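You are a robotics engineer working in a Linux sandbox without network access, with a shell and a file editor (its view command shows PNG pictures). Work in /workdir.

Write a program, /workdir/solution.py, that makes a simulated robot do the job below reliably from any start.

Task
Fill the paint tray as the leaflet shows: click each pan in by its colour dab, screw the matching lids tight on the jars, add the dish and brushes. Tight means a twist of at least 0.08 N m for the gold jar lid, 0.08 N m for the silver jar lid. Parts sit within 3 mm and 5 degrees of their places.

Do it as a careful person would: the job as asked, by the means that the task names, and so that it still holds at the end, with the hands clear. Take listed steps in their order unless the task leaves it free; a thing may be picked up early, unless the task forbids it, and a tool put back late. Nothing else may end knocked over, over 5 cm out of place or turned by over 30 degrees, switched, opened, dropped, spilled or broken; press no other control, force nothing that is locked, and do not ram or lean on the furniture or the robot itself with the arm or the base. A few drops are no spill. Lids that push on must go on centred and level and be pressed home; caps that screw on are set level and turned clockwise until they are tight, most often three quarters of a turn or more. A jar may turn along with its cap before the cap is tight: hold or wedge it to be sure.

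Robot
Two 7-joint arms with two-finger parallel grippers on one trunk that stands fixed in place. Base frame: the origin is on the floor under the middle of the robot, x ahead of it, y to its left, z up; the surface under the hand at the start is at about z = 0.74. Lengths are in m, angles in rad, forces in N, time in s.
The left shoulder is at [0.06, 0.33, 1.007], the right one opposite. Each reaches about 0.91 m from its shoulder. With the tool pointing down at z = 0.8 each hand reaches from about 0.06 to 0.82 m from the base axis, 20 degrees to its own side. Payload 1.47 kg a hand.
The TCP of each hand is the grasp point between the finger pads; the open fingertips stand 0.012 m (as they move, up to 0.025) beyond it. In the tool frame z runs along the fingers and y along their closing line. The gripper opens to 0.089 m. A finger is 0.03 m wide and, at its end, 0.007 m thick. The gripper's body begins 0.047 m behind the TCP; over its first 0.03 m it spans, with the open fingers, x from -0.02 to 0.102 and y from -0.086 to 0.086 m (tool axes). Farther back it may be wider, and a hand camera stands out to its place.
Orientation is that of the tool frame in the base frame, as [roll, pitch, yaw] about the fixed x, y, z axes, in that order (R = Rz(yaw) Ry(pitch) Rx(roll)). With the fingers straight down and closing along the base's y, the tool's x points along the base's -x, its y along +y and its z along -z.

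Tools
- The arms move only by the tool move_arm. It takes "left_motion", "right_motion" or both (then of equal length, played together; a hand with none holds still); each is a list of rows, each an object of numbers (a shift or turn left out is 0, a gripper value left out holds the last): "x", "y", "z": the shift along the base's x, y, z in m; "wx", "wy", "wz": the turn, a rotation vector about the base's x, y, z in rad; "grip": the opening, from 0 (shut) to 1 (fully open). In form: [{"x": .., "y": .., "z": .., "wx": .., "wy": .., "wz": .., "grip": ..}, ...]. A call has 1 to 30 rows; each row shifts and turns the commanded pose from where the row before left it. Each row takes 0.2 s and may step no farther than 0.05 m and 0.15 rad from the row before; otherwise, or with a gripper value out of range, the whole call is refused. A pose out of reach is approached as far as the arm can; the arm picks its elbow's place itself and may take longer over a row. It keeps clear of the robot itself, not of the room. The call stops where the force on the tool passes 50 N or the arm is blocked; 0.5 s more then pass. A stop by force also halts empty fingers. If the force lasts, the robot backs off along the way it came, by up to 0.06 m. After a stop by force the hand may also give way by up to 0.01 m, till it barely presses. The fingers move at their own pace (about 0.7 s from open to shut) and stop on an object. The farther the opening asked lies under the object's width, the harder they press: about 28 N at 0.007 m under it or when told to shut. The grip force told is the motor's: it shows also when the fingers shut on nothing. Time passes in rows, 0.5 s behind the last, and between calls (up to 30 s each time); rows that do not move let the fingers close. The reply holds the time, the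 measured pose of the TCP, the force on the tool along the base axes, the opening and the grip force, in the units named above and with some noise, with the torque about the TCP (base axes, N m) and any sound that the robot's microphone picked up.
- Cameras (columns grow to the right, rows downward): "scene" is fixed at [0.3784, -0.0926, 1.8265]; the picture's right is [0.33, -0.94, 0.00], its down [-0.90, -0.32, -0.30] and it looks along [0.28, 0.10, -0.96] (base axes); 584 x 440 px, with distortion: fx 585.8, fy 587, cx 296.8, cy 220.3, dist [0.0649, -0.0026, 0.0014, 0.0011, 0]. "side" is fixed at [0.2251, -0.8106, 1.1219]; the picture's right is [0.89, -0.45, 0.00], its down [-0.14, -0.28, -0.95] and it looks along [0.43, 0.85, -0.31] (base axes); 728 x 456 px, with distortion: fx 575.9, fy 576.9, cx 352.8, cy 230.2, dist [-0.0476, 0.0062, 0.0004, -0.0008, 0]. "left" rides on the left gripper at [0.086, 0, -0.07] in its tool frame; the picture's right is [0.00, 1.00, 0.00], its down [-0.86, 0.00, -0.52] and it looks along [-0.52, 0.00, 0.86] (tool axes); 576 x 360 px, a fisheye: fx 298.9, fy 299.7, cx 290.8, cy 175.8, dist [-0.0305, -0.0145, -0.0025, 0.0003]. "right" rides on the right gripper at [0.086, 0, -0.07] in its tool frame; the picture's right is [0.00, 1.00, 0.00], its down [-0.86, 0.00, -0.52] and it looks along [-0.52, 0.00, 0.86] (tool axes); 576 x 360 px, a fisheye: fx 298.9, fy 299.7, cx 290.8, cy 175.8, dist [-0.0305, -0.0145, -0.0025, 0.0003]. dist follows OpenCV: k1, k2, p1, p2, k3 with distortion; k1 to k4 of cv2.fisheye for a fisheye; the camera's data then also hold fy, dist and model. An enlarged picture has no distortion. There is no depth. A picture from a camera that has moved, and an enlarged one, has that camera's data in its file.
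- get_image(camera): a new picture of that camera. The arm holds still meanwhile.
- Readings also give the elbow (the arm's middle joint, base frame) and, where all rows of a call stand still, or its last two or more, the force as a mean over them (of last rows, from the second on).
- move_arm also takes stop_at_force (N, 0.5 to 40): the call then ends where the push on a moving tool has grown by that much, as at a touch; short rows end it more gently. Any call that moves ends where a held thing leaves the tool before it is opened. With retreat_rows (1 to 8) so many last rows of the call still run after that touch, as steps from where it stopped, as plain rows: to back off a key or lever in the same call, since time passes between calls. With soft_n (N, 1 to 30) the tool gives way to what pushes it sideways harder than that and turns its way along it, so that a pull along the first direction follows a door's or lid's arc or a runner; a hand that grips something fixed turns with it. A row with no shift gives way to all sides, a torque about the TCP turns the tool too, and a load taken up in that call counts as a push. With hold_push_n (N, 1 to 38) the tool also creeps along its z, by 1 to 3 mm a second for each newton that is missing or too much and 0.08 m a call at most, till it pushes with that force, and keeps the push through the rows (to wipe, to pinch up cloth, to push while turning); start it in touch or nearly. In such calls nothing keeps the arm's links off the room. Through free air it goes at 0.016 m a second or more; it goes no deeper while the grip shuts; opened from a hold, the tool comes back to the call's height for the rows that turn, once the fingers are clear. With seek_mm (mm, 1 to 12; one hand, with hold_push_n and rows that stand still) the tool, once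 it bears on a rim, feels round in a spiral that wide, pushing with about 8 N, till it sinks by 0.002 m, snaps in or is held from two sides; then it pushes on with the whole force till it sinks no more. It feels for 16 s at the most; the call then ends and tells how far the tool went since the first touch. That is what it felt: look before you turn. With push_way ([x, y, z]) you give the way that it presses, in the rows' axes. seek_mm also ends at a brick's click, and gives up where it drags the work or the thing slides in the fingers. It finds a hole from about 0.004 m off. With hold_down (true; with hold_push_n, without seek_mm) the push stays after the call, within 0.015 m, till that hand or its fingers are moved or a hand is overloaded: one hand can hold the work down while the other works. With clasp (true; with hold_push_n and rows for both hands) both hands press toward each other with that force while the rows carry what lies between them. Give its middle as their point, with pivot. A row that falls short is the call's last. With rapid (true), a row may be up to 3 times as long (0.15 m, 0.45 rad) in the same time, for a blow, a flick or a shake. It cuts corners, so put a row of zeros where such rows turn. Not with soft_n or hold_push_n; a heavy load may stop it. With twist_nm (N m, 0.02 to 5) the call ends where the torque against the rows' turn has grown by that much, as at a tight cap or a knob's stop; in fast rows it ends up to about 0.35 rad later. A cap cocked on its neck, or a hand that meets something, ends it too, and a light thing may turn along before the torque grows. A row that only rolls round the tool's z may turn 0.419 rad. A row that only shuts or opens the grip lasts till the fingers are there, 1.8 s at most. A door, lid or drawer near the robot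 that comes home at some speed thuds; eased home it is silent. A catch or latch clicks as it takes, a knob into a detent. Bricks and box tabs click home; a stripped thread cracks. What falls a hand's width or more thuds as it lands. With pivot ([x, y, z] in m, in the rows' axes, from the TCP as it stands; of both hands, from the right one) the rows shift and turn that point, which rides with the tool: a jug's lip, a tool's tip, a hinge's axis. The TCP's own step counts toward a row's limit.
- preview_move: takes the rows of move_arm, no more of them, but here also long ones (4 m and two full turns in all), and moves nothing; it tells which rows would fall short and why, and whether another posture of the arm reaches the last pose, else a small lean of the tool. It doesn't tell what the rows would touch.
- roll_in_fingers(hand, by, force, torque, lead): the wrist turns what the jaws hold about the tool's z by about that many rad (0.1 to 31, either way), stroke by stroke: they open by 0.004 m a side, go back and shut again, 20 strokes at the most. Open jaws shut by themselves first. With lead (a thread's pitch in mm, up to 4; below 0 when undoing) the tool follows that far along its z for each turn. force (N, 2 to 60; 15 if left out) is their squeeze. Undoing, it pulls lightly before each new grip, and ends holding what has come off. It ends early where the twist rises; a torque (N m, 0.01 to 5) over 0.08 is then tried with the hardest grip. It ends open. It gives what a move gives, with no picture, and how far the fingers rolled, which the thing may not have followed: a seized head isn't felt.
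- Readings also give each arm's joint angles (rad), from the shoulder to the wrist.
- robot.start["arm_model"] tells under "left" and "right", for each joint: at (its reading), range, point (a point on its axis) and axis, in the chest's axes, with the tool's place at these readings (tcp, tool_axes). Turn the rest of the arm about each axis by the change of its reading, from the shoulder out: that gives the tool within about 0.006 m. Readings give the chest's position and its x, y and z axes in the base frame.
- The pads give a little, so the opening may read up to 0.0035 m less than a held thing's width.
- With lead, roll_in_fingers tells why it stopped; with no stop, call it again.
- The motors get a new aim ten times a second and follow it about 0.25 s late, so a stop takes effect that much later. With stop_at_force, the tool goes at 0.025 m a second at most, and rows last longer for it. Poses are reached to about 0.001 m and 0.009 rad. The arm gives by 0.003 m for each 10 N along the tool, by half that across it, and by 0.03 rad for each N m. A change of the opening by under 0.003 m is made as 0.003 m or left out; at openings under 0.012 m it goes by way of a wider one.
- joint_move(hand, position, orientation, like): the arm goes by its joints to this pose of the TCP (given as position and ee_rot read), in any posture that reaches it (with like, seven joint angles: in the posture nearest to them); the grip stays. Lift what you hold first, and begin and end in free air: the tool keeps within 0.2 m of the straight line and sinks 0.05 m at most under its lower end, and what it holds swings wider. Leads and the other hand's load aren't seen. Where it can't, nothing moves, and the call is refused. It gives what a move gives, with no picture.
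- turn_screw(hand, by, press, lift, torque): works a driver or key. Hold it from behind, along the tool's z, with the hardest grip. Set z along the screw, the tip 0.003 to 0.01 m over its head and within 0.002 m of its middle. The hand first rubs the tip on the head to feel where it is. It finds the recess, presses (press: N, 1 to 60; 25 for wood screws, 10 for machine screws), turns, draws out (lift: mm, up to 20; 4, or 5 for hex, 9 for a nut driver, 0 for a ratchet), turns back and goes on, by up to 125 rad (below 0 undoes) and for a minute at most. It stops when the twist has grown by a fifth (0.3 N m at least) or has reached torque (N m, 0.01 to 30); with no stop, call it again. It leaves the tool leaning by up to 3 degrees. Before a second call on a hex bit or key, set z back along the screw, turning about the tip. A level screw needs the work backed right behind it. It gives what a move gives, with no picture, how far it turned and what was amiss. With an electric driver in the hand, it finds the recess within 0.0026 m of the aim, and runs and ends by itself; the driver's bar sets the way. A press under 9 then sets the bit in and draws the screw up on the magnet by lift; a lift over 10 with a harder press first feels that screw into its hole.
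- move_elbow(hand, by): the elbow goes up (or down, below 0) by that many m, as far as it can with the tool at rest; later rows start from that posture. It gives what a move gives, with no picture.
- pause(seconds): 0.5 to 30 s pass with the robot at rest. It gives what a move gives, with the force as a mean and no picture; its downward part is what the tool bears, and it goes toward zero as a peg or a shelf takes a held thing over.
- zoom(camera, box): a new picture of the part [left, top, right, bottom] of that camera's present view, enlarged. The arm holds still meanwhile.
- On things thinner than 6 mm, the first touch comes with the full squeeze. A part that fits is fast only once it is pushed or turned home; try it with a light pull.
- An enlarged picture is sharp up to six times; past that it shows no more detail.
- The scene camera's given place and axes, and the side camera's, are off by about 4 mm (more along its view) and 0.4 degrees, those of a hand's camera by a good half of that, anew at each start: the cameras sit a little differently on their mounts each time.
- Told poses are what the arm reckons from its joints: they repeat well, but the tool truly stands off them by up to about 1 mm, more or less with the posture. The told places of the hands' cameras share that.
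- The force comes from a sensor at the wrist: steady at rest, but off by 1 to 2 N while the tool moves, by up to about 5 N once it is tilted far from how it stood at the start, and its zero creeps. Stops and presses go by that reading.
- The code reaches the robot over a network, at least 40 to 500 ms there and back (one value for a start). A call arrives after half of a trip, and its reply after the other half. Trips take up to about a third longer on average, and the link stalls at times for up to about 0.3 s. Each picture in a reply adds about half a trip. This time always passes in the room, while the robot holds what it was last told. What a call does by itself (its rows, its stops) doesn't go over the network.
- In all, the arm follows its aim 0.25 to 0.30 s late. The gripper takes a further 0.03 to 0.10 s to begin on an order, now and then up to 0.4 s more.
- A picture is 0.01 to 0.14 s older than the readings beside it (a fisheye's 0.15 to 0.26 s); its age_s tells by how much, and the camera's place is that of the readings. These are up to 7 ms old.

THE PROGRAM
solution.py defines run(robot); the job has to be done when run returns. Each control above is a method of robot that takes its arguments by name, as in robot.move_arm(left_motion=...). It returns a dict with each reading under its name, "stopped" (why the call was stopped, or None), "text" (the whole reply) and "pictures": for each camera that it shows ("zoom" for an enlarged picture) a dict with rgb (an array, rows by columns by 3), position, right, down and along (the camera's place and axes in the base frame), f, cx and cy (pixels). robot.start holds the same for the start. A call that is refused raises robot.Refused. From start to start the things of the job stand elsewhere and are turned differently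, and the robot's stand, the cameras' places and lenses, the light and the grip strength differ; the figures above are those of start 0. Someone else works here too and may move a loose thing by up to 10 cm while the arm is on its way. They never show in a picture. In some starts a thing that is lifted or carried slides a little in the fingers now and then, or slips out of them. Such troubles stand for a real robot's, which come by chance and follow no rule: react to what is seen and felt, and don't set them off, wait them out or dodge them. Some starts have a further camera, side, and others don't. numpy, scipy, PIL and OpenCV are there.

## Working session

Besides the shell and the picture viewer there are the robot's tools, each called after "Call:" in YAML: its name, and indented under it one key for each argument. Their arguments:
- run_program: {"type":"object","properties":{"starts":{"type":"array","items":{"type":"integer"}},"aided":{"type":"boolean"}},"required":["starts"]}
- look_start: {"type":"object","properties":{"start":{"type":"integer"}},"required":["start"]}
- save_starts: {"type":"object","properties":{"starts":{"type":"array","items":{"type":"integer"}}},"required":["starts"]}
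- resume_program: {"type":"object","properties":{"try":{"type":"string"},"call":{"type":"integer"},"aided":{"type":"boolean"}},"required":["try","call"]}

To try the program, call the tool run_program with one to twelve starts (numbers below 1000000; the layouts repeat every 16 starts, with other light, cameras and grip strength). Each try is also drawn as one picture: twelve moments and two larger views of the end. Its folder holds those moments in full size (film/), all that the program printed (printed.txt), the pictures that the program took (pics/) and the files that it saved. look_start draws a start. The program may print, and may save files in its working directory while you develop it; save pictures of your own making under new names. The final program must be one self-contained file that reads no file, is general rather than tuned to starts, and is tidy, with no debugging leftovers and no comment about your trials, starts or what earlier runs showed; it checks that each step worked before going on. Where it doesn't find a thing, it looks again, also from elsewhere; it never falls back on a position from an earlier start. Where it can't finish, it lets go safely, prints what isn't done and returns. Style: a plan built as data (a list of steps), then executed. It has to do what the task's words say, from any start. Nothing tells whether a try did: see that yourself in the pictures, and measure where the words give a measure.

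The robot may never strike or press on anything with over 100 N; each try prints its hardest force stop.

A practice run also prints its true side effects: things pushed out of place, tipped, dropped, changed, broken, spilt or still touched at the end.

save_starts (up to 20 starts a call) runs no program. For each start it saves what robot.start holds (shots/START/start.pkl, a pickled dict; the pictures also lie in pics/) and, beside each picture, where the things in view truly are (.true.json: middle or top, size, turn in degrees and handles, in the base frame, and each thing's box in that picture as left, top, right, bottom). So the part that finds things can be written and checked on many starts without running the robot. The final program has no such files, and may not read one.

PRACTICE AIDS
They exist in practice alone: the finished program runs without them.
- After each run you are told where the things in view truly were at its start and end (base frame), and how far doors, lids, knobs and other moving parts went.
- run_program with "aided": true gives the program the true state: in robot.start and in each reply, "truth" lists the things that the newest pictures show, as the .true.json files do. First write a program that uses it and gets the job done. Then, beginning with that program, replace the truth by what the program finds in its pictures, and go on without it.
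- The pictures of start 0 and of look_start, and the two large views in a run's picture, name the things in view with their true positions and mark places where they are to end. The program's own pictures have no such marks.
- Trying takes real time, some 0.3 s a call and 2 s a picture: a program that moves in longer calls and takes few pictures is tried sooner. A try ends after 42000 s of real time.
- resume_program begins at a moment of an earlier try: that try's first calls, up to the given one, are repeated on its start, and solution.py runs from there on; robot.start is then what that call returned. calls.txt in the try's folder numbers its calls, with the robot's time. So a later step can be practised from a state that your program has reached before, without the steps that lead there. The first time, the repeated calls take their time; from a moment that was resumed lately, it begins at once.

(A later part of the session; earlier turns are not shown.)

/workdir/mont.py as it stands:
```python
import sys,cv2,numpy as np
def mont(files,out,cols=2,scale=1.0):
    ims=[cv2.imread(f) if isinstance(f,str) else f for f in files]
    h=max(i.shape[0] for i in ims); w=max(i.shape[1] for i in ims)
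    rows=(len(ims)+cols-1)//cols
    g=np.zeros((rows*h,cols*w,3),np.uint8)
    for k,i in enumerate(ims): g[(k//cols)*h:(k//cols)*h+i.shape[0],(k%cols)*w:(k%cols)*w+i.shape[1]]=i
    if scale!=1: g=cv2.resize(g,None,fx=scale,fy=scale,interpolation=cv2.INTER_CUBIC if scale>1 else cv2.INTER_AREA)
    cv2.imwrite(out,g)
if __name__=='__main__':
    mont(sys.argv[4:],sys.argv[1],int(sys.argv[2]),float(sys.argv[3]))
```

```bash
cd /workdir; python3 -c "
import pickle,cv2,numpy as np
from mont import mont
s=pickle.load(open('runs/004_start0/saved.pkl','rb'))
g=lambda k: list(s[k]['pictures'].values())[0]['rgb'][:,:,::-1]
mont([g(k)[::-1,::-1] for k in ['leafz4','leafz5','leafz3','leafz1','leafz2','leafz0']],'v/a.png',3,0.9)
mont([g(k) for k in ['wells','rack','sock','gj','lid','dish']],'v/b.png',3,0.9)
mont([g(k) for k in ['s_gj','s_sj','s_br','s_tr']],'v/c.png',2,0.9)
"
```

```text
(no output)
```

View /workdir/v/a.png

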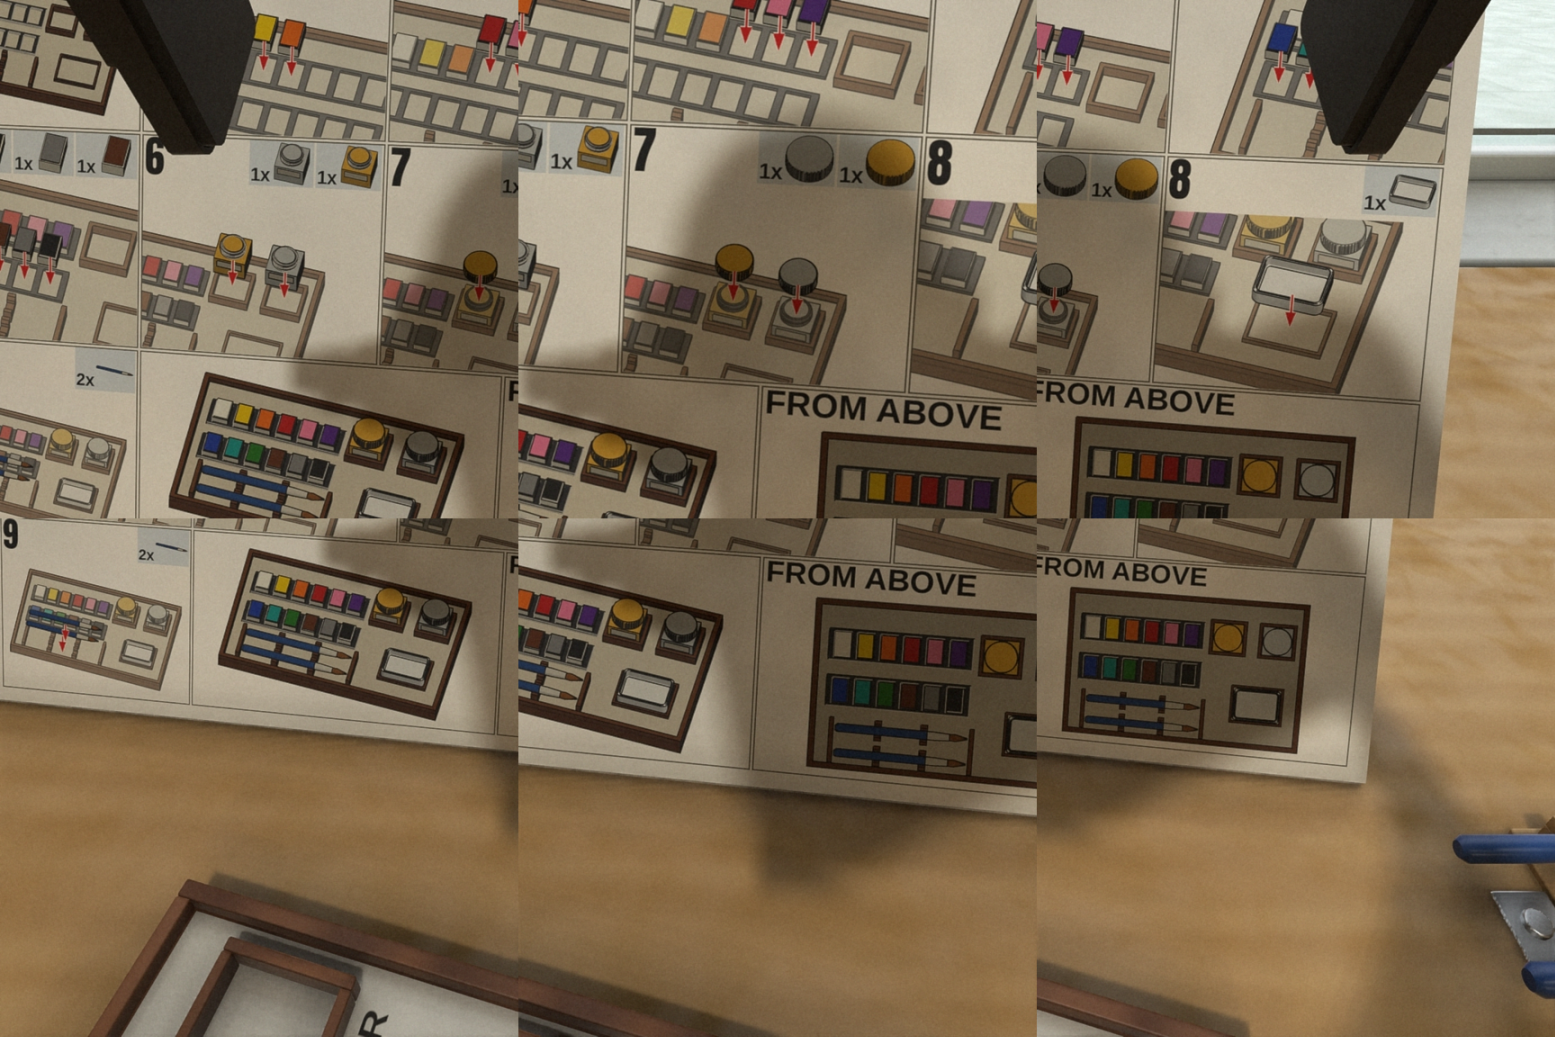

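View /workdir/v/b.png

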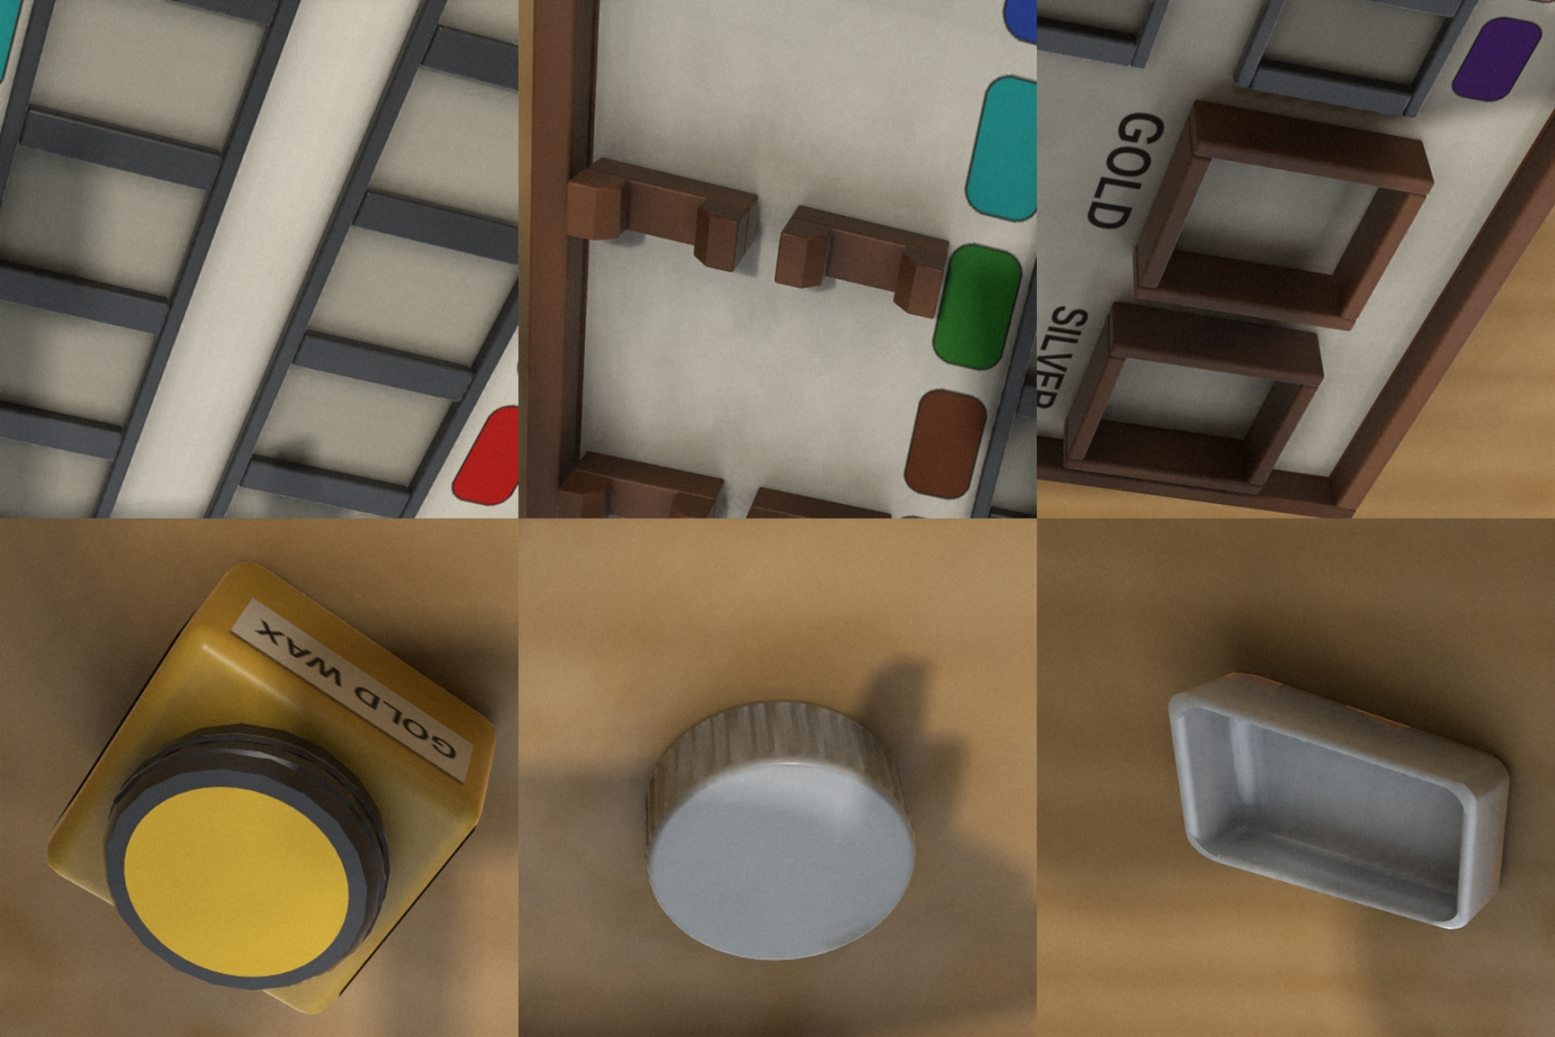

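View /workdir/v/c.png

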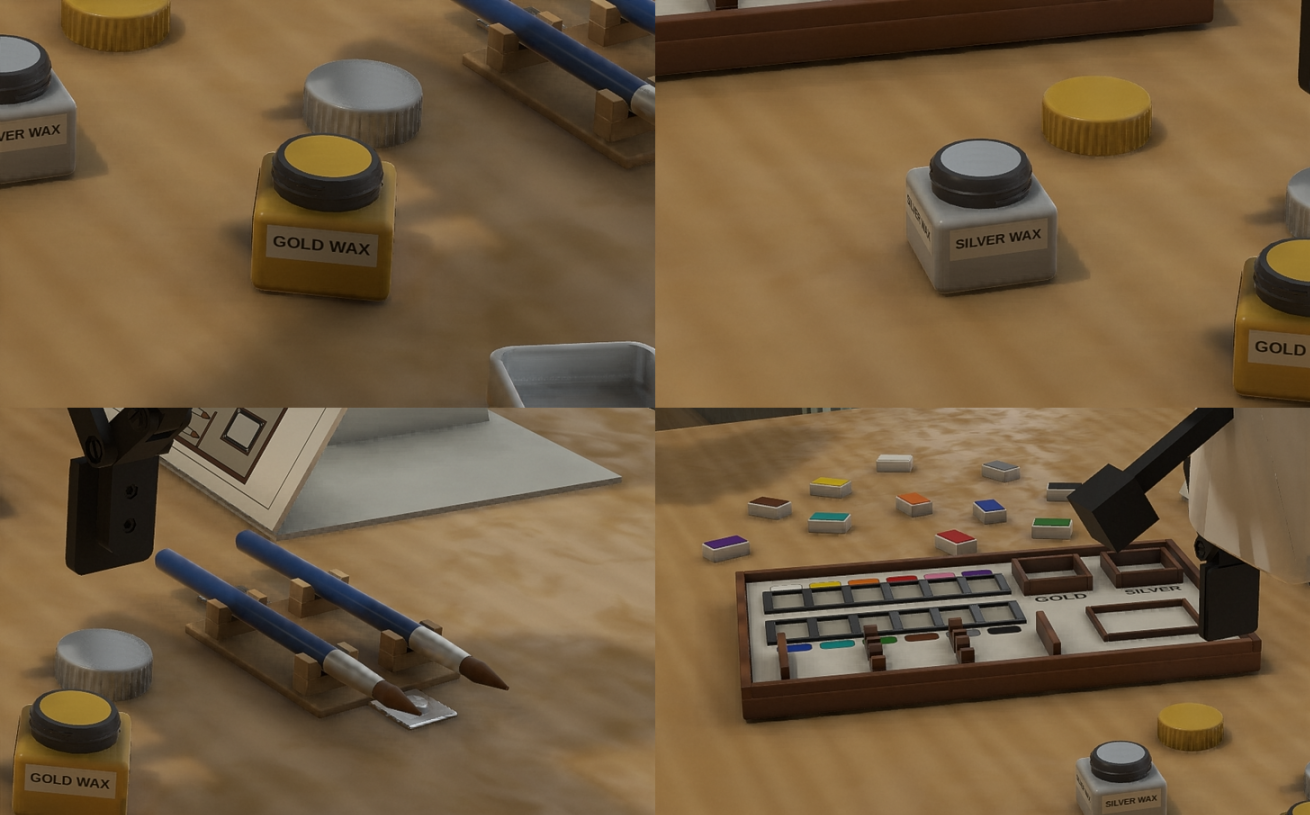

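```bash
cd /workdir; cat > dev0.py <<'EOF'
import numpy as np, cv2, pickle
def proj(P,c):
    R=np.array([c['right'],c['down'],c['along']]); q=(np.asarray(P)-c['position'])@R.T
    a=q[...,:2]/q[...,2:]
    if c.get('model')=='fisheye':
        r=np.linalg.norm(a,axis=-1,keepdims=True)+1e-12; t=np.arctan(r); k=c['dist']; a=a*t*(1+k[0]*t**2+k[1]*t**4+k[2]*t**6+k[3]*t**8)/r
    elif c.get('model')=='radial':
        k=c['dist']; x,y=a[...,0],a[...,1]; r2=x*x+y*y; s=1+k[0]*r2+k[1]*r2**2+k[4]*r2**3
        a=np.stack([x*s+2*k[2]*x*y+k[3]*(r2+2*x*x), y*s+k[2]*(r2+2*y*y)+2*k[3]*x*y],-1)
    return a*[c['f'],c.get('fy',c['f'])]+[c['cx'],c['cy']]
def ortho(c,ctr,yaw,z,hx,hy,res):
    xs=np.arange(-hx,hx,res); ys=np.arange(hy,-hy,-res); X,Y=np.meshgrid(xs,ys)
    co,si=np.cos(yaw),np.sin(yaw)
    P=np.stack([ctr[0]+co*X-si*Y,ctr[1]+si*X+co*Y,np.full_like(X,z)],-1)
    uv=proj(P,c).astype(np.float32)
    return cv2.remap(c['rgb'],uv[...,0],uv[...,1],cv2.INTER_CUBIC)
EOF
python3 -c "
from dev0 import *
s=pickle.load(open('runs/003_start0/saved.pkl','rb'))
print({k:v for k,v in s['zt']['pictures']['zoom'].items() if k!='rgb'})
print(s['zt']['text'])
o=ortho(s['tray']['pictures']['right'],(0.594,0.064),np.radians(-14),0.752,0.17,0.11,0.00025)
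o2=ortho(s['zt']['pictures']['zoom'],(0.594,0.064),np.radians(-14),0.752,0.17,0.11,0.00025)
o=o2.copy()
for x in range(-160,161,20):
    u=int((x+170)*4); cv2.line(o,(u,0),(u,880),(0,255,255),1); cv2.putText(o,str(x),(u+2,12),0,0.4,(255,255,255),1)
for y in range(-100,101,20):
    v=int((110-y)*4); cv2.line(o,(0,v),(1360,v),(0,255,255),1); cv2.putText(o,str(y),(2,v-2),0,0.4,(255,255,255),1)
cv2.imwrite('v/a.png',cv2.addWeighted(o,0.4,o2,0.6,0)[:,:,::-1])
"
```

```text
{'position': array([ 0.3784, -0.0926,  1.8265]), 'right': array([ 0.3311, -0.9436,  0.    ]), 'down': array([-0.9014, -0.3163, -0.2956]), 'along': array([ 0.2789,  0.0979, -0.9553]), 'f': 1186.1, 'cx': 376.1, 'cy': 141.9, 'age_s': 0.026}
2.02 times; it has an f, cx and cy of its own
```

View /workdir/v/a.png

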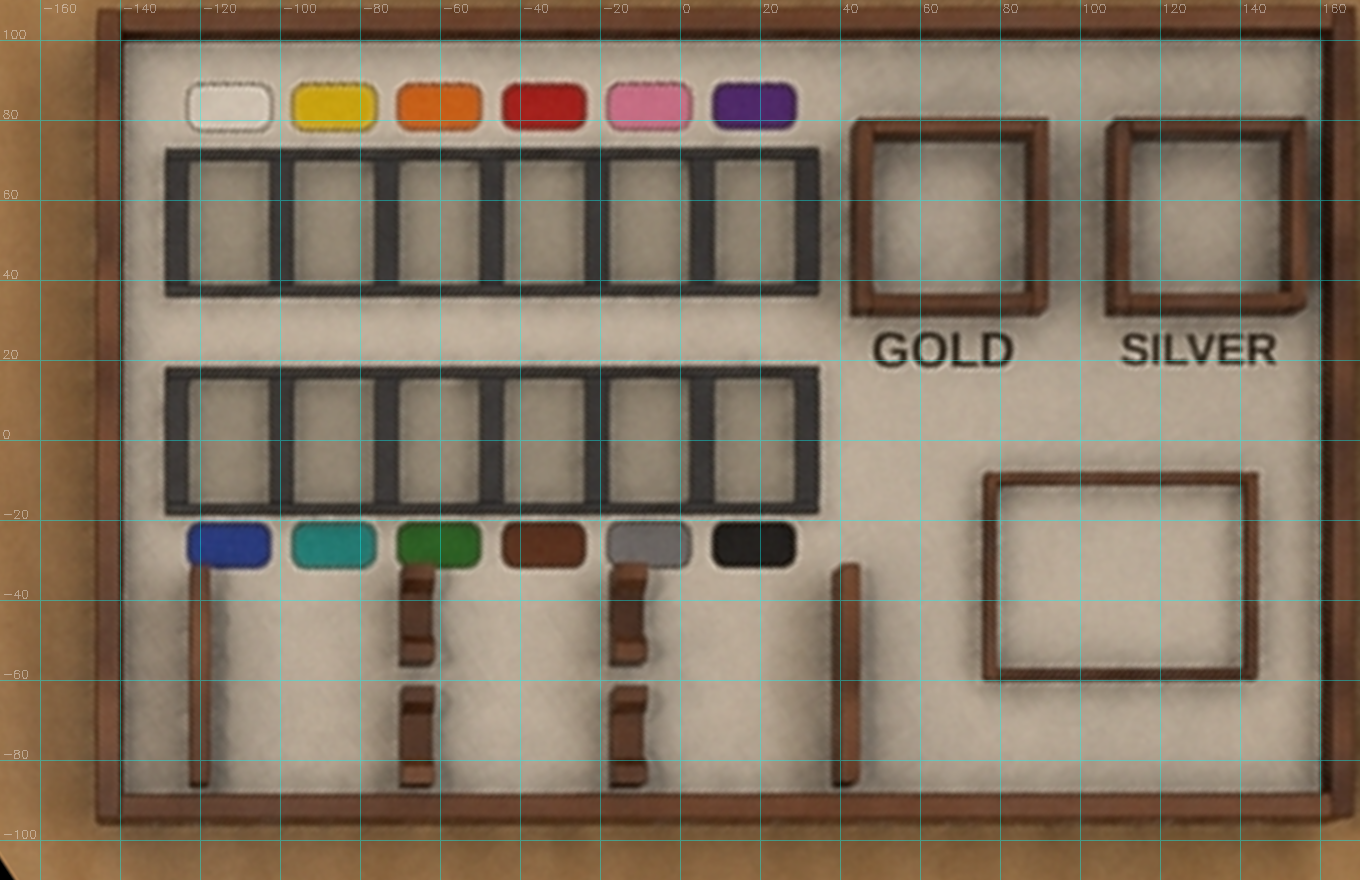

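```bash
cd /workdir; cat > explore_head.py <<'EOF'
import numpy as np, pickle, cv2
from scipy.spatial.transform import Rotation as Rot
SH={'left':np.array([0.06,0.33,1.007]),'right':np.array([0.06,-0.33,1.007])}
def down(yaw, tilt=0.0, toward=0.0):
    R=Rot.from_euler('xyz',[np.pi,0,yaw])
    return Rot.from_rotvec(tilt*np.array([np.sin(toward),-np.cos(toward),0]))*R
def proj(p, c):
    R = np.array([c['right'],c['down'],c['along']]); q = R@(np.array(p)-c['position'])
    a = q[:2]/q[2]
    if c.get('model')=='fisheye':
        r=np.hypot(*a); t=np.arctan(r); k=c['dist']; a=a*t*(1+k[0]*t**2+k[1]*t**4+k[2]*t**6+k[3]*t**8)/r
    return a*[c['f'],c['fy']]+[c['cx'],c['cy']]
class X:
    def __init__(s, robot):
        s.robot=robot; s.r=robot.start; s.saved={}; s.log=open('log.txt','w')
        s.yaw={'left':np.pi,'right':np.pi}
        for h in SH:
            j=s.r[h+'_joint angles']; p=np.array(s.r[h+'_position'])-SH[h]
            az=np.arctan2(p[1],p[0]); y=s.r[h+'_ee_rot'][2]
            s.yaw[h]=y+2*np.pi*np.round((az-j[6]-y)/2/np.pi)
    def p(s,*a): print(*a,file=s.log,flush=True)
    def pose(s,h): return np.array(s.r[h+'_position']), Rot.from_euler('xyz', s.r[h+'_ee_rot'])
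    def st(s,h,tag=''):
        r=s.r; s.p(tag,r['clock'],r[h+'_position'],r[h+'_ee_rot'],'F',r[h+'_ft_force'],'T',r[h+'_torque'],'w',r[h+'_gripper_width'],r[h+'_grip_force'],'j',r[h+'_joint angles'],r['stopped'], r.get('sound'))
    def rows(s,h,rows,**k):
        for i in range(0,len(rows),30): s.r=s.robot.move_arm(**{h+'_motion':rows[i:i+30]},**k)
        return s.r
    def go(s,h,p,yaw=None,tilt=0,toward=0,grip=None,step=0.04,settle=2,**k):
        p0,R0=s.pose(h); yaw=s.yaw[h] if yaw is None else yaw
        y0=s.yaw[h]; T0=(R0*down(y0).inv()).as_rotvec(); T1=(down(yaw,tilt,toward)*down(yaw).inv()).as_rotvec()
        d=np.array(p)-p0
        n=int(max(np.linalg.norm(d)/step,(abs(yaw-y0)+np.linalg.norm(T1-T0))/0.14))+1
        rows=[];Rp=R0
        for i in range(1,n+1):
            t=i/n; R=Rot.from_rotvec(T0+(T1-T0)*t)*down(y0+(yaw-y0)*t); w=(R*Rp.inv()).as_rotvec(); Rp=R
            rows.append(dict(x=d[0]/n,y=d[1]/n,z=d[2]/n,wx=w[0],wy=w[1],wz=w[2]))
        if grip is not None: rows[0]['grip']=grip
        s.yaw[h]=yaw
        s.rows(h,rows+[dict(x=0)]*settle,**k); s.st(h,'go %s %.2f'%(np.round(p,4),yaw))
    def pic(s,name,cam,box=None):
        r=s.robot.zoom(camera=cam,box=box) if box else s.robot.get_image(camera=cam)
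        c=list(r['pictures'].values())[0]; c['cam']=cam; c['state']={k:v for k,v in s.r.items() if k not in('pictures','text','arm_model')}
        s.saved[name]=c; return c
    def save(s): pickle.dump(s.saved,open('saved.pkl','wb'))
EOF
cat explore_head.py > solution.py; cat >> solution.py <<'EOF'
def run(robot):
    x=X(robot); x.p(x.yaw)
    x.go('left',[0.24,0.52,1.08],yaw=x.yaw['left']+1.57*(-np.sign(x.yaw['left'])))
    x.go('right',[0.5,-0.2,0.95],yaw=x.yaw['right']+1.57*(-np.sign(x.yaw['right'])))
    # reach
    for z in (0.765,0.80):
      for d in (0.69,0.70,0.71,0.72,0.73):
        p=SH['right']+[d*np.cos(0.3),d*np.sin(0.3),0]; p[2]=z
        q=p-x.pose('right')[0]
        r=robot.preview_move(right_motion=[dict(x=q[0],y=q[1],z=q[2])]); x.p(z,d,r['text'])
    for d in (0.69,0.71,0.72,0.73):
        p=SH['right']+[d*np.cos(-0.1),d*np.sin(-0.1),0]; p[2]=0.83
        x.go('right',p)
    B=[150,40,430,320]
    c,s=np.cos(-0.244),np.sin(-0.244)
    T=lambda a,b,z:[0.594+c*a-s*b,0.064+s*a+c*b,z]
    k=0
    x.go('right',[0.55,-0.1,0.9])
    for (a,b,z,yaw) in [(-0.06,0.02,0.86,2.9),(0.07,0.0,0.85,2.9),(-0.05,-0.06,0.83,2.9),(0.08,0.05,0.83,2.9),(0.05,0.0,0.88,1.6),(-0.08,-0.02,0.84,1.6),(0.08,-0.04,0.83,1.6),(-0.1,0.0,0.84,0.0),(0.0,0.0,0.85,0.0),(-0.08,-0.06,0.82,0.0),(-0.08,0.02,0.85,-1.7),(0.06,0.03,0.85,-1.7),(-0.05,-0.05,0.83,-1.7),(0,0,0.97,-1.7)]:
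        x.go('right',T(a,b,z),yaw=yaw); x.pic('t%d'%k,'right',B); k+=1
    # fingertip lengths
    for g in (1.0,0.45,0.33,0.0):
        x.go('right',[0.45,-0.25,0.78],yaw=0.0,grip=g,settle=5)
        x.pic('f%g'%g,'right')
        x.go('right',[0.45,-0.25,0.745],step=0.002,settle=0,stop_at_force=3)
        x.p(x.r['text'])
        x.r=robot.pause(seconds=0.5); x.st('right','touch %g'%g)
        x.go('right',[0.45,-0.25,0.78])
    x.go('right',[0.45,-0.25,0.88])
    x.save()
EOF
```

```text
(no output)
```

Call:
run_program:
  starts: [0]

```text
start 0: the program ran to its end; ended at 91 s after 66 calls; force stops 0; side effects: none; picture: runs/005_start0/film.png
truly, at the start (base frame, m): paint tray middle [0.594, 0.064, 0.755], turned -14.0 degrees; gold wax jar middle [0.613, -0.283, 0.757], turned -38.0 degrees; silver wax jar middle [0.561, -0.186, 0.757], turned -102.0 degrees; mixing dish middle [0.619, -0.393, 0.748], turned -113.0 degrees; blue paintbrush middle [0.739, -0.24, 0.756], turned -90.0 degrees; blue paintbrush middle [0.781, -0.24, 0.756], turned -90.0 degrees; white paint pan middle [0.681, 0.463, 0.746], turned 61.0 degrees; yellow paint pan middle [0.606, 0.416, 0.746], turned 44.0 degrees; orange paint pan middle [0.652, 0.339, 0.746], turned 5.0 degrees; red paint pan middle [0.645, 0.233, 0.746], turned 12.0 degrees; pink paint pan middle [0.841, 0.321, 0.746], turned 113.0 degrees; purple paint pan middle [0.487, 0.299, 0.746], turned -77.0 degrees; blue paint pan middle [0.699, 0.293, 0.746], turned 175.0 degrees; teal paint pan middle [0.576, 0.324, 0.746], turned 56.0 degrees; green paint pan middle [0.724, 0.231, 0.746], turned 59.0 degrees; brown paint pan middle [0.545, 0.384, 0.746], turned -144.0 degrees
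truly, at the end (base frame, m): paint tray middle [0.594, 0.064, 0.755], turned -14.0 degrees; gold wax jar middle [0.613, -0.283, 0.757], turned -38.0 degrees; silver wax jar middle [0.561, -0.186, 0.757], turned -102.0 degrees; mixing dish middle [0.619, -0.393, 0.748], turned -113.0 degrees; blue paintbrush middle [0.739, -0.24, 0.756], turned -90.0 degrees; blue paintbrush middle [0.781, -0.24, 0.756], turned -90.0 degrees; white paint pan middle [0.681, 0.463, 0.746], turned 61.0 degrees; yellow paint pan middle [0.606, 0.416, 0.746], turned 44.0 degrees; orange paint pan middle [0.652, 0.339, 0.746], turned 5.0 degrees; red paint pan middle [0.645, 0.233, 0.746], turned 12.0 degrees; pink paint pan middle [0.841, 0.321, 0.746], turned 113.0 degrees; purple paint pan middle [0.487, 0.299, 0.746], turned -77.0 degrees; blue paint pan middle [0.699, 0.293, 0.746], turned 175.0 degrees; teal paint pan middle [0.576, 0.324, 0.746], turned 56.0 degrees; green paint pan middle [0.724, 0.231, 0.746], turned 59.0 degrees; brown paint pan middle [0.545, 0.384, 0.746], turned -144.0 degrees
```

```bash
cd /workdir; cut -c1-260 runs/005_start0/log.txt | grep -v -E "^(left_|right_|chest|clock)" | sed 's/ T \[[^]]*\]//' | head -70
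```

```text
{'left': np.float64(-3.141), 'right': np.float64(3.1411853071795863)}
go [0.24 0.52 1.08] -1.57 3.5 [0.2399, 0.5195, 1.0789] [-3.141, 0.0, -1.571] F [0.0, -0.1, -0.1] w 0.0888 0.0 j [-2.157, -1.176, 0.644, 2.274, 0.623, 1.89, 3.058] None None
go [ 0.5  -0.2   0.95] 1.57 7.0 [0.4991, -0.2009, 0.9504] [-3.139, -0.002, 1.573] F [0.2, 0.0, 0.3] w 0.0888 0.0 j [0.347, -0.021, -0.061, 2.114, 0.0, 1.049, -1.286] None None
0.765 0.69 every row is in reach
0.765 0.7 every row is in reach
0.765 0.71 every row is in reach
0.765 0.72 every row is in reach
0.765 0.73 right hand would fall short: row 1 (row 1: the arm is stretched; short by 0.007 m and 0.0 rad; no clear posture reaches the last pose from here; it does with the tool turned by [0.192, -0.192, 0.0] rad about the base axes)
0.8 0.69 every row is in reach
0.8 0.7 every row is in reach
0.8 0.71 every row is in reach
0.8 0.72 every row is in reach
0.8 0.73 right hand would fall short: row 1 (row 1: the arm is stretched; short by 0.008 m and 0.0 rad; no clear posture reaches the last pose from here; it does with the tool turned by [0.192, -0.192, 0.0] rad about the base axes)
go [ 0.7466 -0.3989  0.83  ] 1.57 11.6 [0.747, -0.3983, 0.8294] [3.138, 0.003, 1.573] F [0.1, 0.2, 0.4] w 0.0888 0.0 j [-0.028, 0.944, -0.129, 1.028, 0.11, 1.171, -1.719] None None
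go [ 0.7665 -0.4009  0.83  ] 1.57 12.9 [0.7661, -0.4014, 0.8298] [-3.136, -0.002, 1.564] F [-0.1, 0.0, 0.2] w 0.0888 0.0 j [-0.052, 1.094, -0.12, 0.756, 0.112, 1.302, -1.702] None None
go [ 0.7764 -0.4019  0.83  ] 1.57 14.2 [0.7767, -0.4013, 0.8301] [3.138, -0.005, 1.572] F [0.0, -0.1, 0.3] w 0.0888 0.0 j [-0.068, 1.204, -0.112, 0.553, 0.112, 1.384, -1.702] None None
go [ 0.7864 -0.4029  0.83  ] 1.57 15.3 [0.7787, -0.4019, 0.83] [3.136, 0.003, 1.572] F [-0.1, 0.0, 0.1] w 0.0888 0.1 j [-0.079, 1.306, -0.11, 0.367, 0.105, 1.466, -1.689] None None
go [ 0.55 -0.1   0.9 ] 1.57 18.7 [0.5493, -0.0996, 0.9003] [3.14, -0.002, 1.572] F [0.1, -0.1, 0.3] w 0.0888 0.1 j [0.438, 0.297, 0.002, 1.859, 0.0, 0.983, -1.133] None None
go [0.5406 0.0979 0.86  ] 2.90 21.8 [0.5404, 0.0988, 0.8599] [-3.138, 0.0, 2.901] F [0.0, 0.1, 0.5] w 0.0888 0.0 j [0.536, 0.721, 0.278, 1.346, -0.206, 1.107, -2.059] None None
go [0.6619 0.0471 0.85  ] 2.90 23.9 [0.6621, 0.0466, 0.8501] [-3.138, 0.002, 2.899] F [-0.4, -0.1, 0.3] w 0.0888 0.1 j [0.471, 1.094, 0.237, 0.707, -0.22, 1.358, -2.271] None None
go [0.531  0.0179 0.83  ] 2.90 26.1 [0.5312, 0.0174, 0.8304] [3.138, -0.004, 2.899] F [0.1, -0.2, 0.4] w 0.0888 0.0 j [0.372, 0.557, 0.309, 1.712, -0.201, 0.904, -2.138] None None
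go [0.6837 0.0932 0.83  ] 2.90 28.4 [0.6536, 0.0788, 0.83] [3.138, -0.004, 2.899] F [0.1, 0.0, 0.3] w 0.0888 0.1 j [0.548, 1.272, 0.248, 0.436, -0.234, 1.445, -2.248] None None
go [0.6425 0.0519 0.88  ] 1.60 31.7 [0.6428, 0.0516, 0.8807] [-3.14, 0.005, 1.607] F [0.0, 0.0, 0.1] w 0.0888 0.1 j [0.543, 0.963, 0.084, 0.841, -0.075, 1.342, -0.998] None None
go [0.5115 0.0639 0.84  ] 1.60 33.9 [0.5116, 0.0644, 0.8394] [-3.14, 0.005, 1.601] F [0.0, 0.0, 0.3] w 0.0888 0.1 j [0.618, 0.572, 0.122, 1.63, -0.086, 0.948, -0.829] None None
go [0.662  0.0059 0.83  ] 1.60 36.2 [0.662, 0.0057, 0.8294] [3.138, -0.003, 1.599] F [-0.1, 0.0, 0.2] w 0.0888 0.1 j [0.456, 0.934, 0.094, 1.044, -0.082, 1.162, -1.054] None None
go [0.497  0.0882 0.84  ] 0.00 39.9 [0.4968, 0.0882, 0.8403] [-3.138, -0.005, 0.002] F [-0.2, -0.1, 0.2] w 0.0888 0.0 j [0.887, 0.583, -0.15, 1.616, 0.101, 0.944, 0.702] None None
go [0.594 0.064 0.85 ] 0.00 41.9 [0.5936, 0.0642, 0.8503] [-3.14, 0.003, -0.004] F [-0.2, 0.0, 0.2] w 0.0888 0.0 j [0.731, 0.798, -0.15, 1.225, 0.122, 1.129, 0.578] None None
go [0.5019 0.0251 0.82  ] 0.00 43.9 [0.5017, 0.0254, 0.8199] [3.138, -0.001, -0.004] F [0.0, -0.2, 0.3] w 0.0888 0.0 j [0.85, 0.504, -0.192, 1.812, 0.12, 0.84, 0.602] None None
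go [0.5212 0.1027 0.85  ] -1.70 47.8 [0.5212, 0.1017, 0.8496] [3.14, 0.004, -1.691] F [-0.1, 0.0, 0.2] w 0.0888 0.0 j [1.079, 0.714, -0.45, 1.436, 0.335, 1.066, 2.255] None None
go [0.6595 0.0786 0.85  ] -1.70 50.4 [0.6502, 0.0798, 0.8507] [-3.14, -0.002, -1.702] F [0.0, -0.2, 0.2] w 0.0888 0.0 j [0.675, 1.271, -0.354, 0.386, 0.337, 1.506, 2.244] None None
go [0.5334 0.0276 0.83  ] -1.70 53.6 [0.5337, 0.0281, 0.8294] [-3.14, -0.002, -1.702] F [0.0, 0.0, 0.2] w 0.0888 0.0 j [1.042, 0.618, -0.48, 1.665, 0.333, 0.941, 2.142] None None
go [0.594 0.064 0.97 ] -1.70 55.8 [0.5939, 0.0632, 0.9689] [-3.14, -0.002, -1.702] F [-0.2, 0.1, 0.2] w 0.0888 0.0 j [0.873, 0.785, -0.461, 0.958, 0.319, 1.459, 2.201] None None
go [ 0.45 -0.25  0.78] 0.00 60.3 [0.4497, -0.2495, 0.7807] [3.14, 0.007, 0.005] F [-0.1, 0.0, 0.2] w 0.0888 0.1 j [0.607, 0.143, -0.393, 2.505, 0.112, 0.513, 0.117] None None
go [ 0.45  -0.25   0.745] 0.00 64.6 [0.4499, -0.2499, 0.7523] [-3.142, 0.0, -0.004] F [-0.2, 0.0, 0.6] w 0.0888 0.4 j [0.581, 0.232, -0.351, 2.512, 0.195, 0.419, 0.063] stopped in row 17 (right hand): the force on the tool changed by as m
right joints allow a turn about the tool's z of: [3.665, -4.014]
stopped in row 17 (right hand): the force on the tool changed by as much as was asked; the commanded pose now lies on the row's line, as far along as the tool got
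touch 1 65.8 [0.4499, -0.2499, 0.7524] [-3.142, 0.0, -0.004] F [-0.1, 0.1, 0.7] w 0.0888 0.1 j [0.581, 0.232, -0.351, 2.512, 0.197, 0.419, 0.063] None None
go [ 0.45 -0.25  0.78] 0.00 67.1 [0.4498, -0.2503, 0.78] [3.141, -0.002, 0.005] F [0.0, -0.1, 0.5] w 0.0888 0.1 j [0.602, 0.141, -0.387, 2.513, 0.112, 0.499, 0.115] None None
go [ 0.45 -0.25  0.78] 0.00 69.0 [0.4499, -0.2502, 0.7799] [-3.141, -0.002, -0.003] F [0.0, -0.2, 0.4] w 0.0404 0.2 j [0.602, 0.141, -0.387, 2.513, 0.112, 0.499, 0.124] None None
go [ 0.45  -0.25   0.745] 0.00 71.9 [0.4502, -0.2501, 0.7642] [-3.141, 0.0, -0.003] F [-0.1, 0.1, 0.7] w 0.0404 0.0 j [0.588, 0.194, -0.367, 2.512, 0.159, 0.454, 0.089] stopped in row 10 (right hand): the force on the tool changed by as muc
right joints allow a turn about the tool's z of: [3.665, -3.316]
stopped in row 10 (right hand): the force on the tool changed by as much as was asked; the commanded pose now lies on the row's line, as far along as the tool got
touch 0.45 73.1 [0.4502, -0.2501, 0.7642] [-3.141, 0.0, -0.003] F [-0.1, -0.2, 0.7] w 0.0404 0.0 j [0.588, 0.194, -0.367, 2.512, 0.159, 0.452, 0.089] None None
go [ 0.45 -0.25  0.78] 0.00 74.4 [0.4503, -0.2497, 0.78] [3.142, 0.0, 0.005] F [-0.1, -0.1, 0.3] w 0.0404 0.1 j [0.599, 0.143, -0.382, 2.51, 0.112, 0.501, 0.117] None None
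go [ 0.45 -0.25  0.78] 0.00 76.3 [0.4497, -0.2499, 0.78] [3.141, 0.0, -0.003] F [0.0, 0.1, 0.4] w 0.0292 0.2 j [0.599, 0.141, -0.384, 2.513, 0.11, 0.501, 0.126] None None
go [ 0.45  -0.25   0.745] 0.00 79.2 [0.4491, -0.2501, 0.7649] [3.141, 0.0, -0.003] F [-0.2, -0.1, 0.5] w 0.0292 0.1 j [0.586, 0.188, -0.365, 2.515, 0.152, 0.456, 0.094] stopped in row 10 (right hand): the force on the tool changed by as mu
right joints allow a turn about the tool's z of: [3.665, -3.316]
stopped in row 10 (right hand): the force on the tool changed by as much as was asked; the commanded pose now lies on the row's line, as far along as the tool got
touch 0.33 80.3 [0.4492, -0.2501, 0.765] [3.141, 0.0, -0.003] F [-0.3, -0.2, 0.3] w 0.0292 0.1 j [0.586, 0.188, -0.365, 2.515, 0.152, 0.456, 0.094] None None
go [ 0.45 -0.25  0.78] 0.00 81.6 [0.45, -0.2499, 0.7795] [-3.141, 0.002, 0.005] F [0.0, -0.1, 0.3] w 0.0292 0.1 j [0.595, 0.145, -0.379, 2.51, 0.11, 0.503, 0.117] None None
go [ 0.45 -0.25  0.78] 0.00 83.5 [0.4501, -0.2499, 0.7804] [3.142, 0.002, -0.006] F [-0.1, 0.0, 0.3] w 0.0 20.9 j [0.595, 0.141, -0.38, 2.508, 0.108, 0.506, 0.127] None None
go [ 0.45  -0.25   0.745] 0.00 86.5 [0.4501, -0.2502, 0.7645] [3.141, 0.002, -0.004] F [-0.2, -0.3, 0.5] w 0.0 20.6 j [0.581, 0.192, -0.361, 2.51, 0.152, 0.457, 0.094] stopped in row 10 (right hand): the force on the tool changed by as muc
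right joints allow a turn about the tool's z of: [3.665, -3.316]
stopped in row 10 (right hand): the force on the tool changed by as much as was asked; the commanded pose now lies on the row's line, as far along as the tool got
touch 0 87.6 [0.4502, -0.2502, 0.7645] [-3.141, 0.002, -0.005] F [-0.1, -0.3, 0.4] w 0.0 20.7 j [0.581, 0.192, -0.361, 2.51, 0.154, 0.457, 0.094] None None
go [ 0.45 -0.25  0.78] 0.00 88.9 [0.4498, -0.25, 0.7798] [-3.14, -0.007, 0.005] F [-0.1, -0.1, 0.3] w 0.0 21.1 j [0.59, 0.138, -0.375, 2.519, 0.11, 0.49, 0.117] None None
go [ 0.45 -0.25  0.88] 0.00 90.6 [0.4501, -0.2496, 0.8803] [3.14, 0.0, -0.004] F [0.1, -0.1, 0.2] w 0.0 20.6 j [0.586, -0.122, -0.379, 2.435, -0.063, 0.822, 0.255] None None
```

```bash
cd /workdir; cat > truth.py <<'EOF'
import json,glob,numpy as np
def truth(i):
    d={}
    for f in glob.glob(f'shots/{i}/pics/*.true.json'):
        for t in json.load(open(f))['things']: d[(t['name'],tuple(t['centre']))]=t
    out={}
    for (n,c),t in sorted(d.items()):
        n=n.replace(' paint pan','').replace('paint ','').replace(' wax','').replace('mixing ','').replace('blue paintbrush','brush')
        if n in out: n+='2'
        out[n]=(np.array(c),np.radians(t['yaw']))
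    return out
EOF
python3 -c "
from truth import *
pl={'w1':(-.1227,.049),'w6':(.0083,.049),'w7':(-.1227,-.0055),'w12':(.0083,-.0055),'gold':(.0565,.0495),'silv':(.12,.0495),'dish':(.0995,-.0395),'b1':(-.051,-.0495),'b2':(-.051,-.08)}
for i in range(16):
    c,y=truth(i)['tray']; s=''
    for k,(a,b) in pl.items():
        p=c[:2]+[a*np.cos(y)-b*np.sin(y),a*np.sin(y)+b*np.cos(y)]
        l,r=np.hypot(*(p-[.06,.33])),np.hypot(*(p-[.06,-.33]))
        s+=' %s %3d/%3d%s'%(k,l*1000,r*1000,'!' if min(l,r)>.712 else ' ')
    print('%2d'%i,s)
import pickle
from mont import mont
s=pickle.load(open('runs/005_start0/saved.pkl','rb'))
print(s['t0']['f'],s['t0']['cx'],s['t0']['cy'],s['t0']['rgb'].shape)
mont([s[k]['rgb'][:,:,::-1] for k in ['t0','t1','t5','t6','t9','t12']],'v/a.png',3,0.85)
"
```

```text
 0  w1 466/635  w6 596/707  w7 479/588  w12 605/664  gold 643/737  silv 706/780  dish 702/703  b1 560/593  b2 571/569 
 1  w1 637/668  w6 709/610  w7 589/623  w12 667/559  gold 740/595  silv 784/579  dish 708/497  b1 595/547  b2 572/521 
 2  w1 727/750! w6 795/702  w7 679/701  w12 751/650  gold 824/690  silv 864/679  dish 785/594  b1 680/630  b2 656/602 
 3  w1 632/484  w6 710/612  w7 679/474  w12 752/605  gold 742/660  silv 787/722! dish 837/694  b1 754/543  b2 779/543 
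 4  w1 489/545  w6 599/648  w7 524/510  w12 628/619  gold 642/689  silv 699/743  dish 723/685  b1 607/546  b2 627/531 
 5  w1 440/611  w6 570/668  w7 449/561  w12 577/622  gold 618/695  silv 681/732  dish 673/651  b1 529/553  b2 538/527 
 6  w1 507/578  w6 620/682  w7 538/544  w12 646/653  gold 663/723  silv 722/778! dish 742/719! b1 622/580  b2 641/566 
 7  w1 413/497  w6 495/610  w7 460/468  w12 535/587  gold 529/653  silv 579/711  dish 622/661  b1 535/515  b2 560/505 
 8  w1 626/717  w6 696/659  w7 578/671  w12 653/609  gold 726/644  silv 769/628  dish 692/546  b1 582/596  b2 558/570 
 9  w1 676/652  w6 753/601  w7 630/604  w12 712/549  gold 785/590  silv 829/579  dish 754/494  b1 639/531  b2 617/504 
10  w1 535/563  w6 637/679  w7 573/537  w12 670/657  gold 677/723  silv 731/781! dish 763/733! b1 655/587  b2 677/577 
11  w1 592/446  w6 703/549  w7 624/411  w12 731/521  gold 746/590  silv 803/645  dish 826/589  b1 708/448  b2 727/435 
12  w1 726/731! w6 636/604  w7 691/744  w12 595/619  gold 607/557  silv 572/496  dish 510/547  b1 607/689  b2 588/701 
13  w1 863/655  w6 775/524  w7 826/662  w12 733/533  gold 746/477  silv 710/414  dish 649/454  b1 743/601  b2 723/610 
14  w1 600/470  w6 693/591  w7 643/450  w12 730/575  gold 729/637  silv 780/697  dish 820/657  b1 722/507  b2 746/502 
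15  w1 497/565  w6 617/657  w7 524/524  w12 639/622  gold 662/694  silv 722/745! dish 735/679  b1 608/548  b2 624/531 
507.1 289.8 277.3 (576, 576, 3)
```

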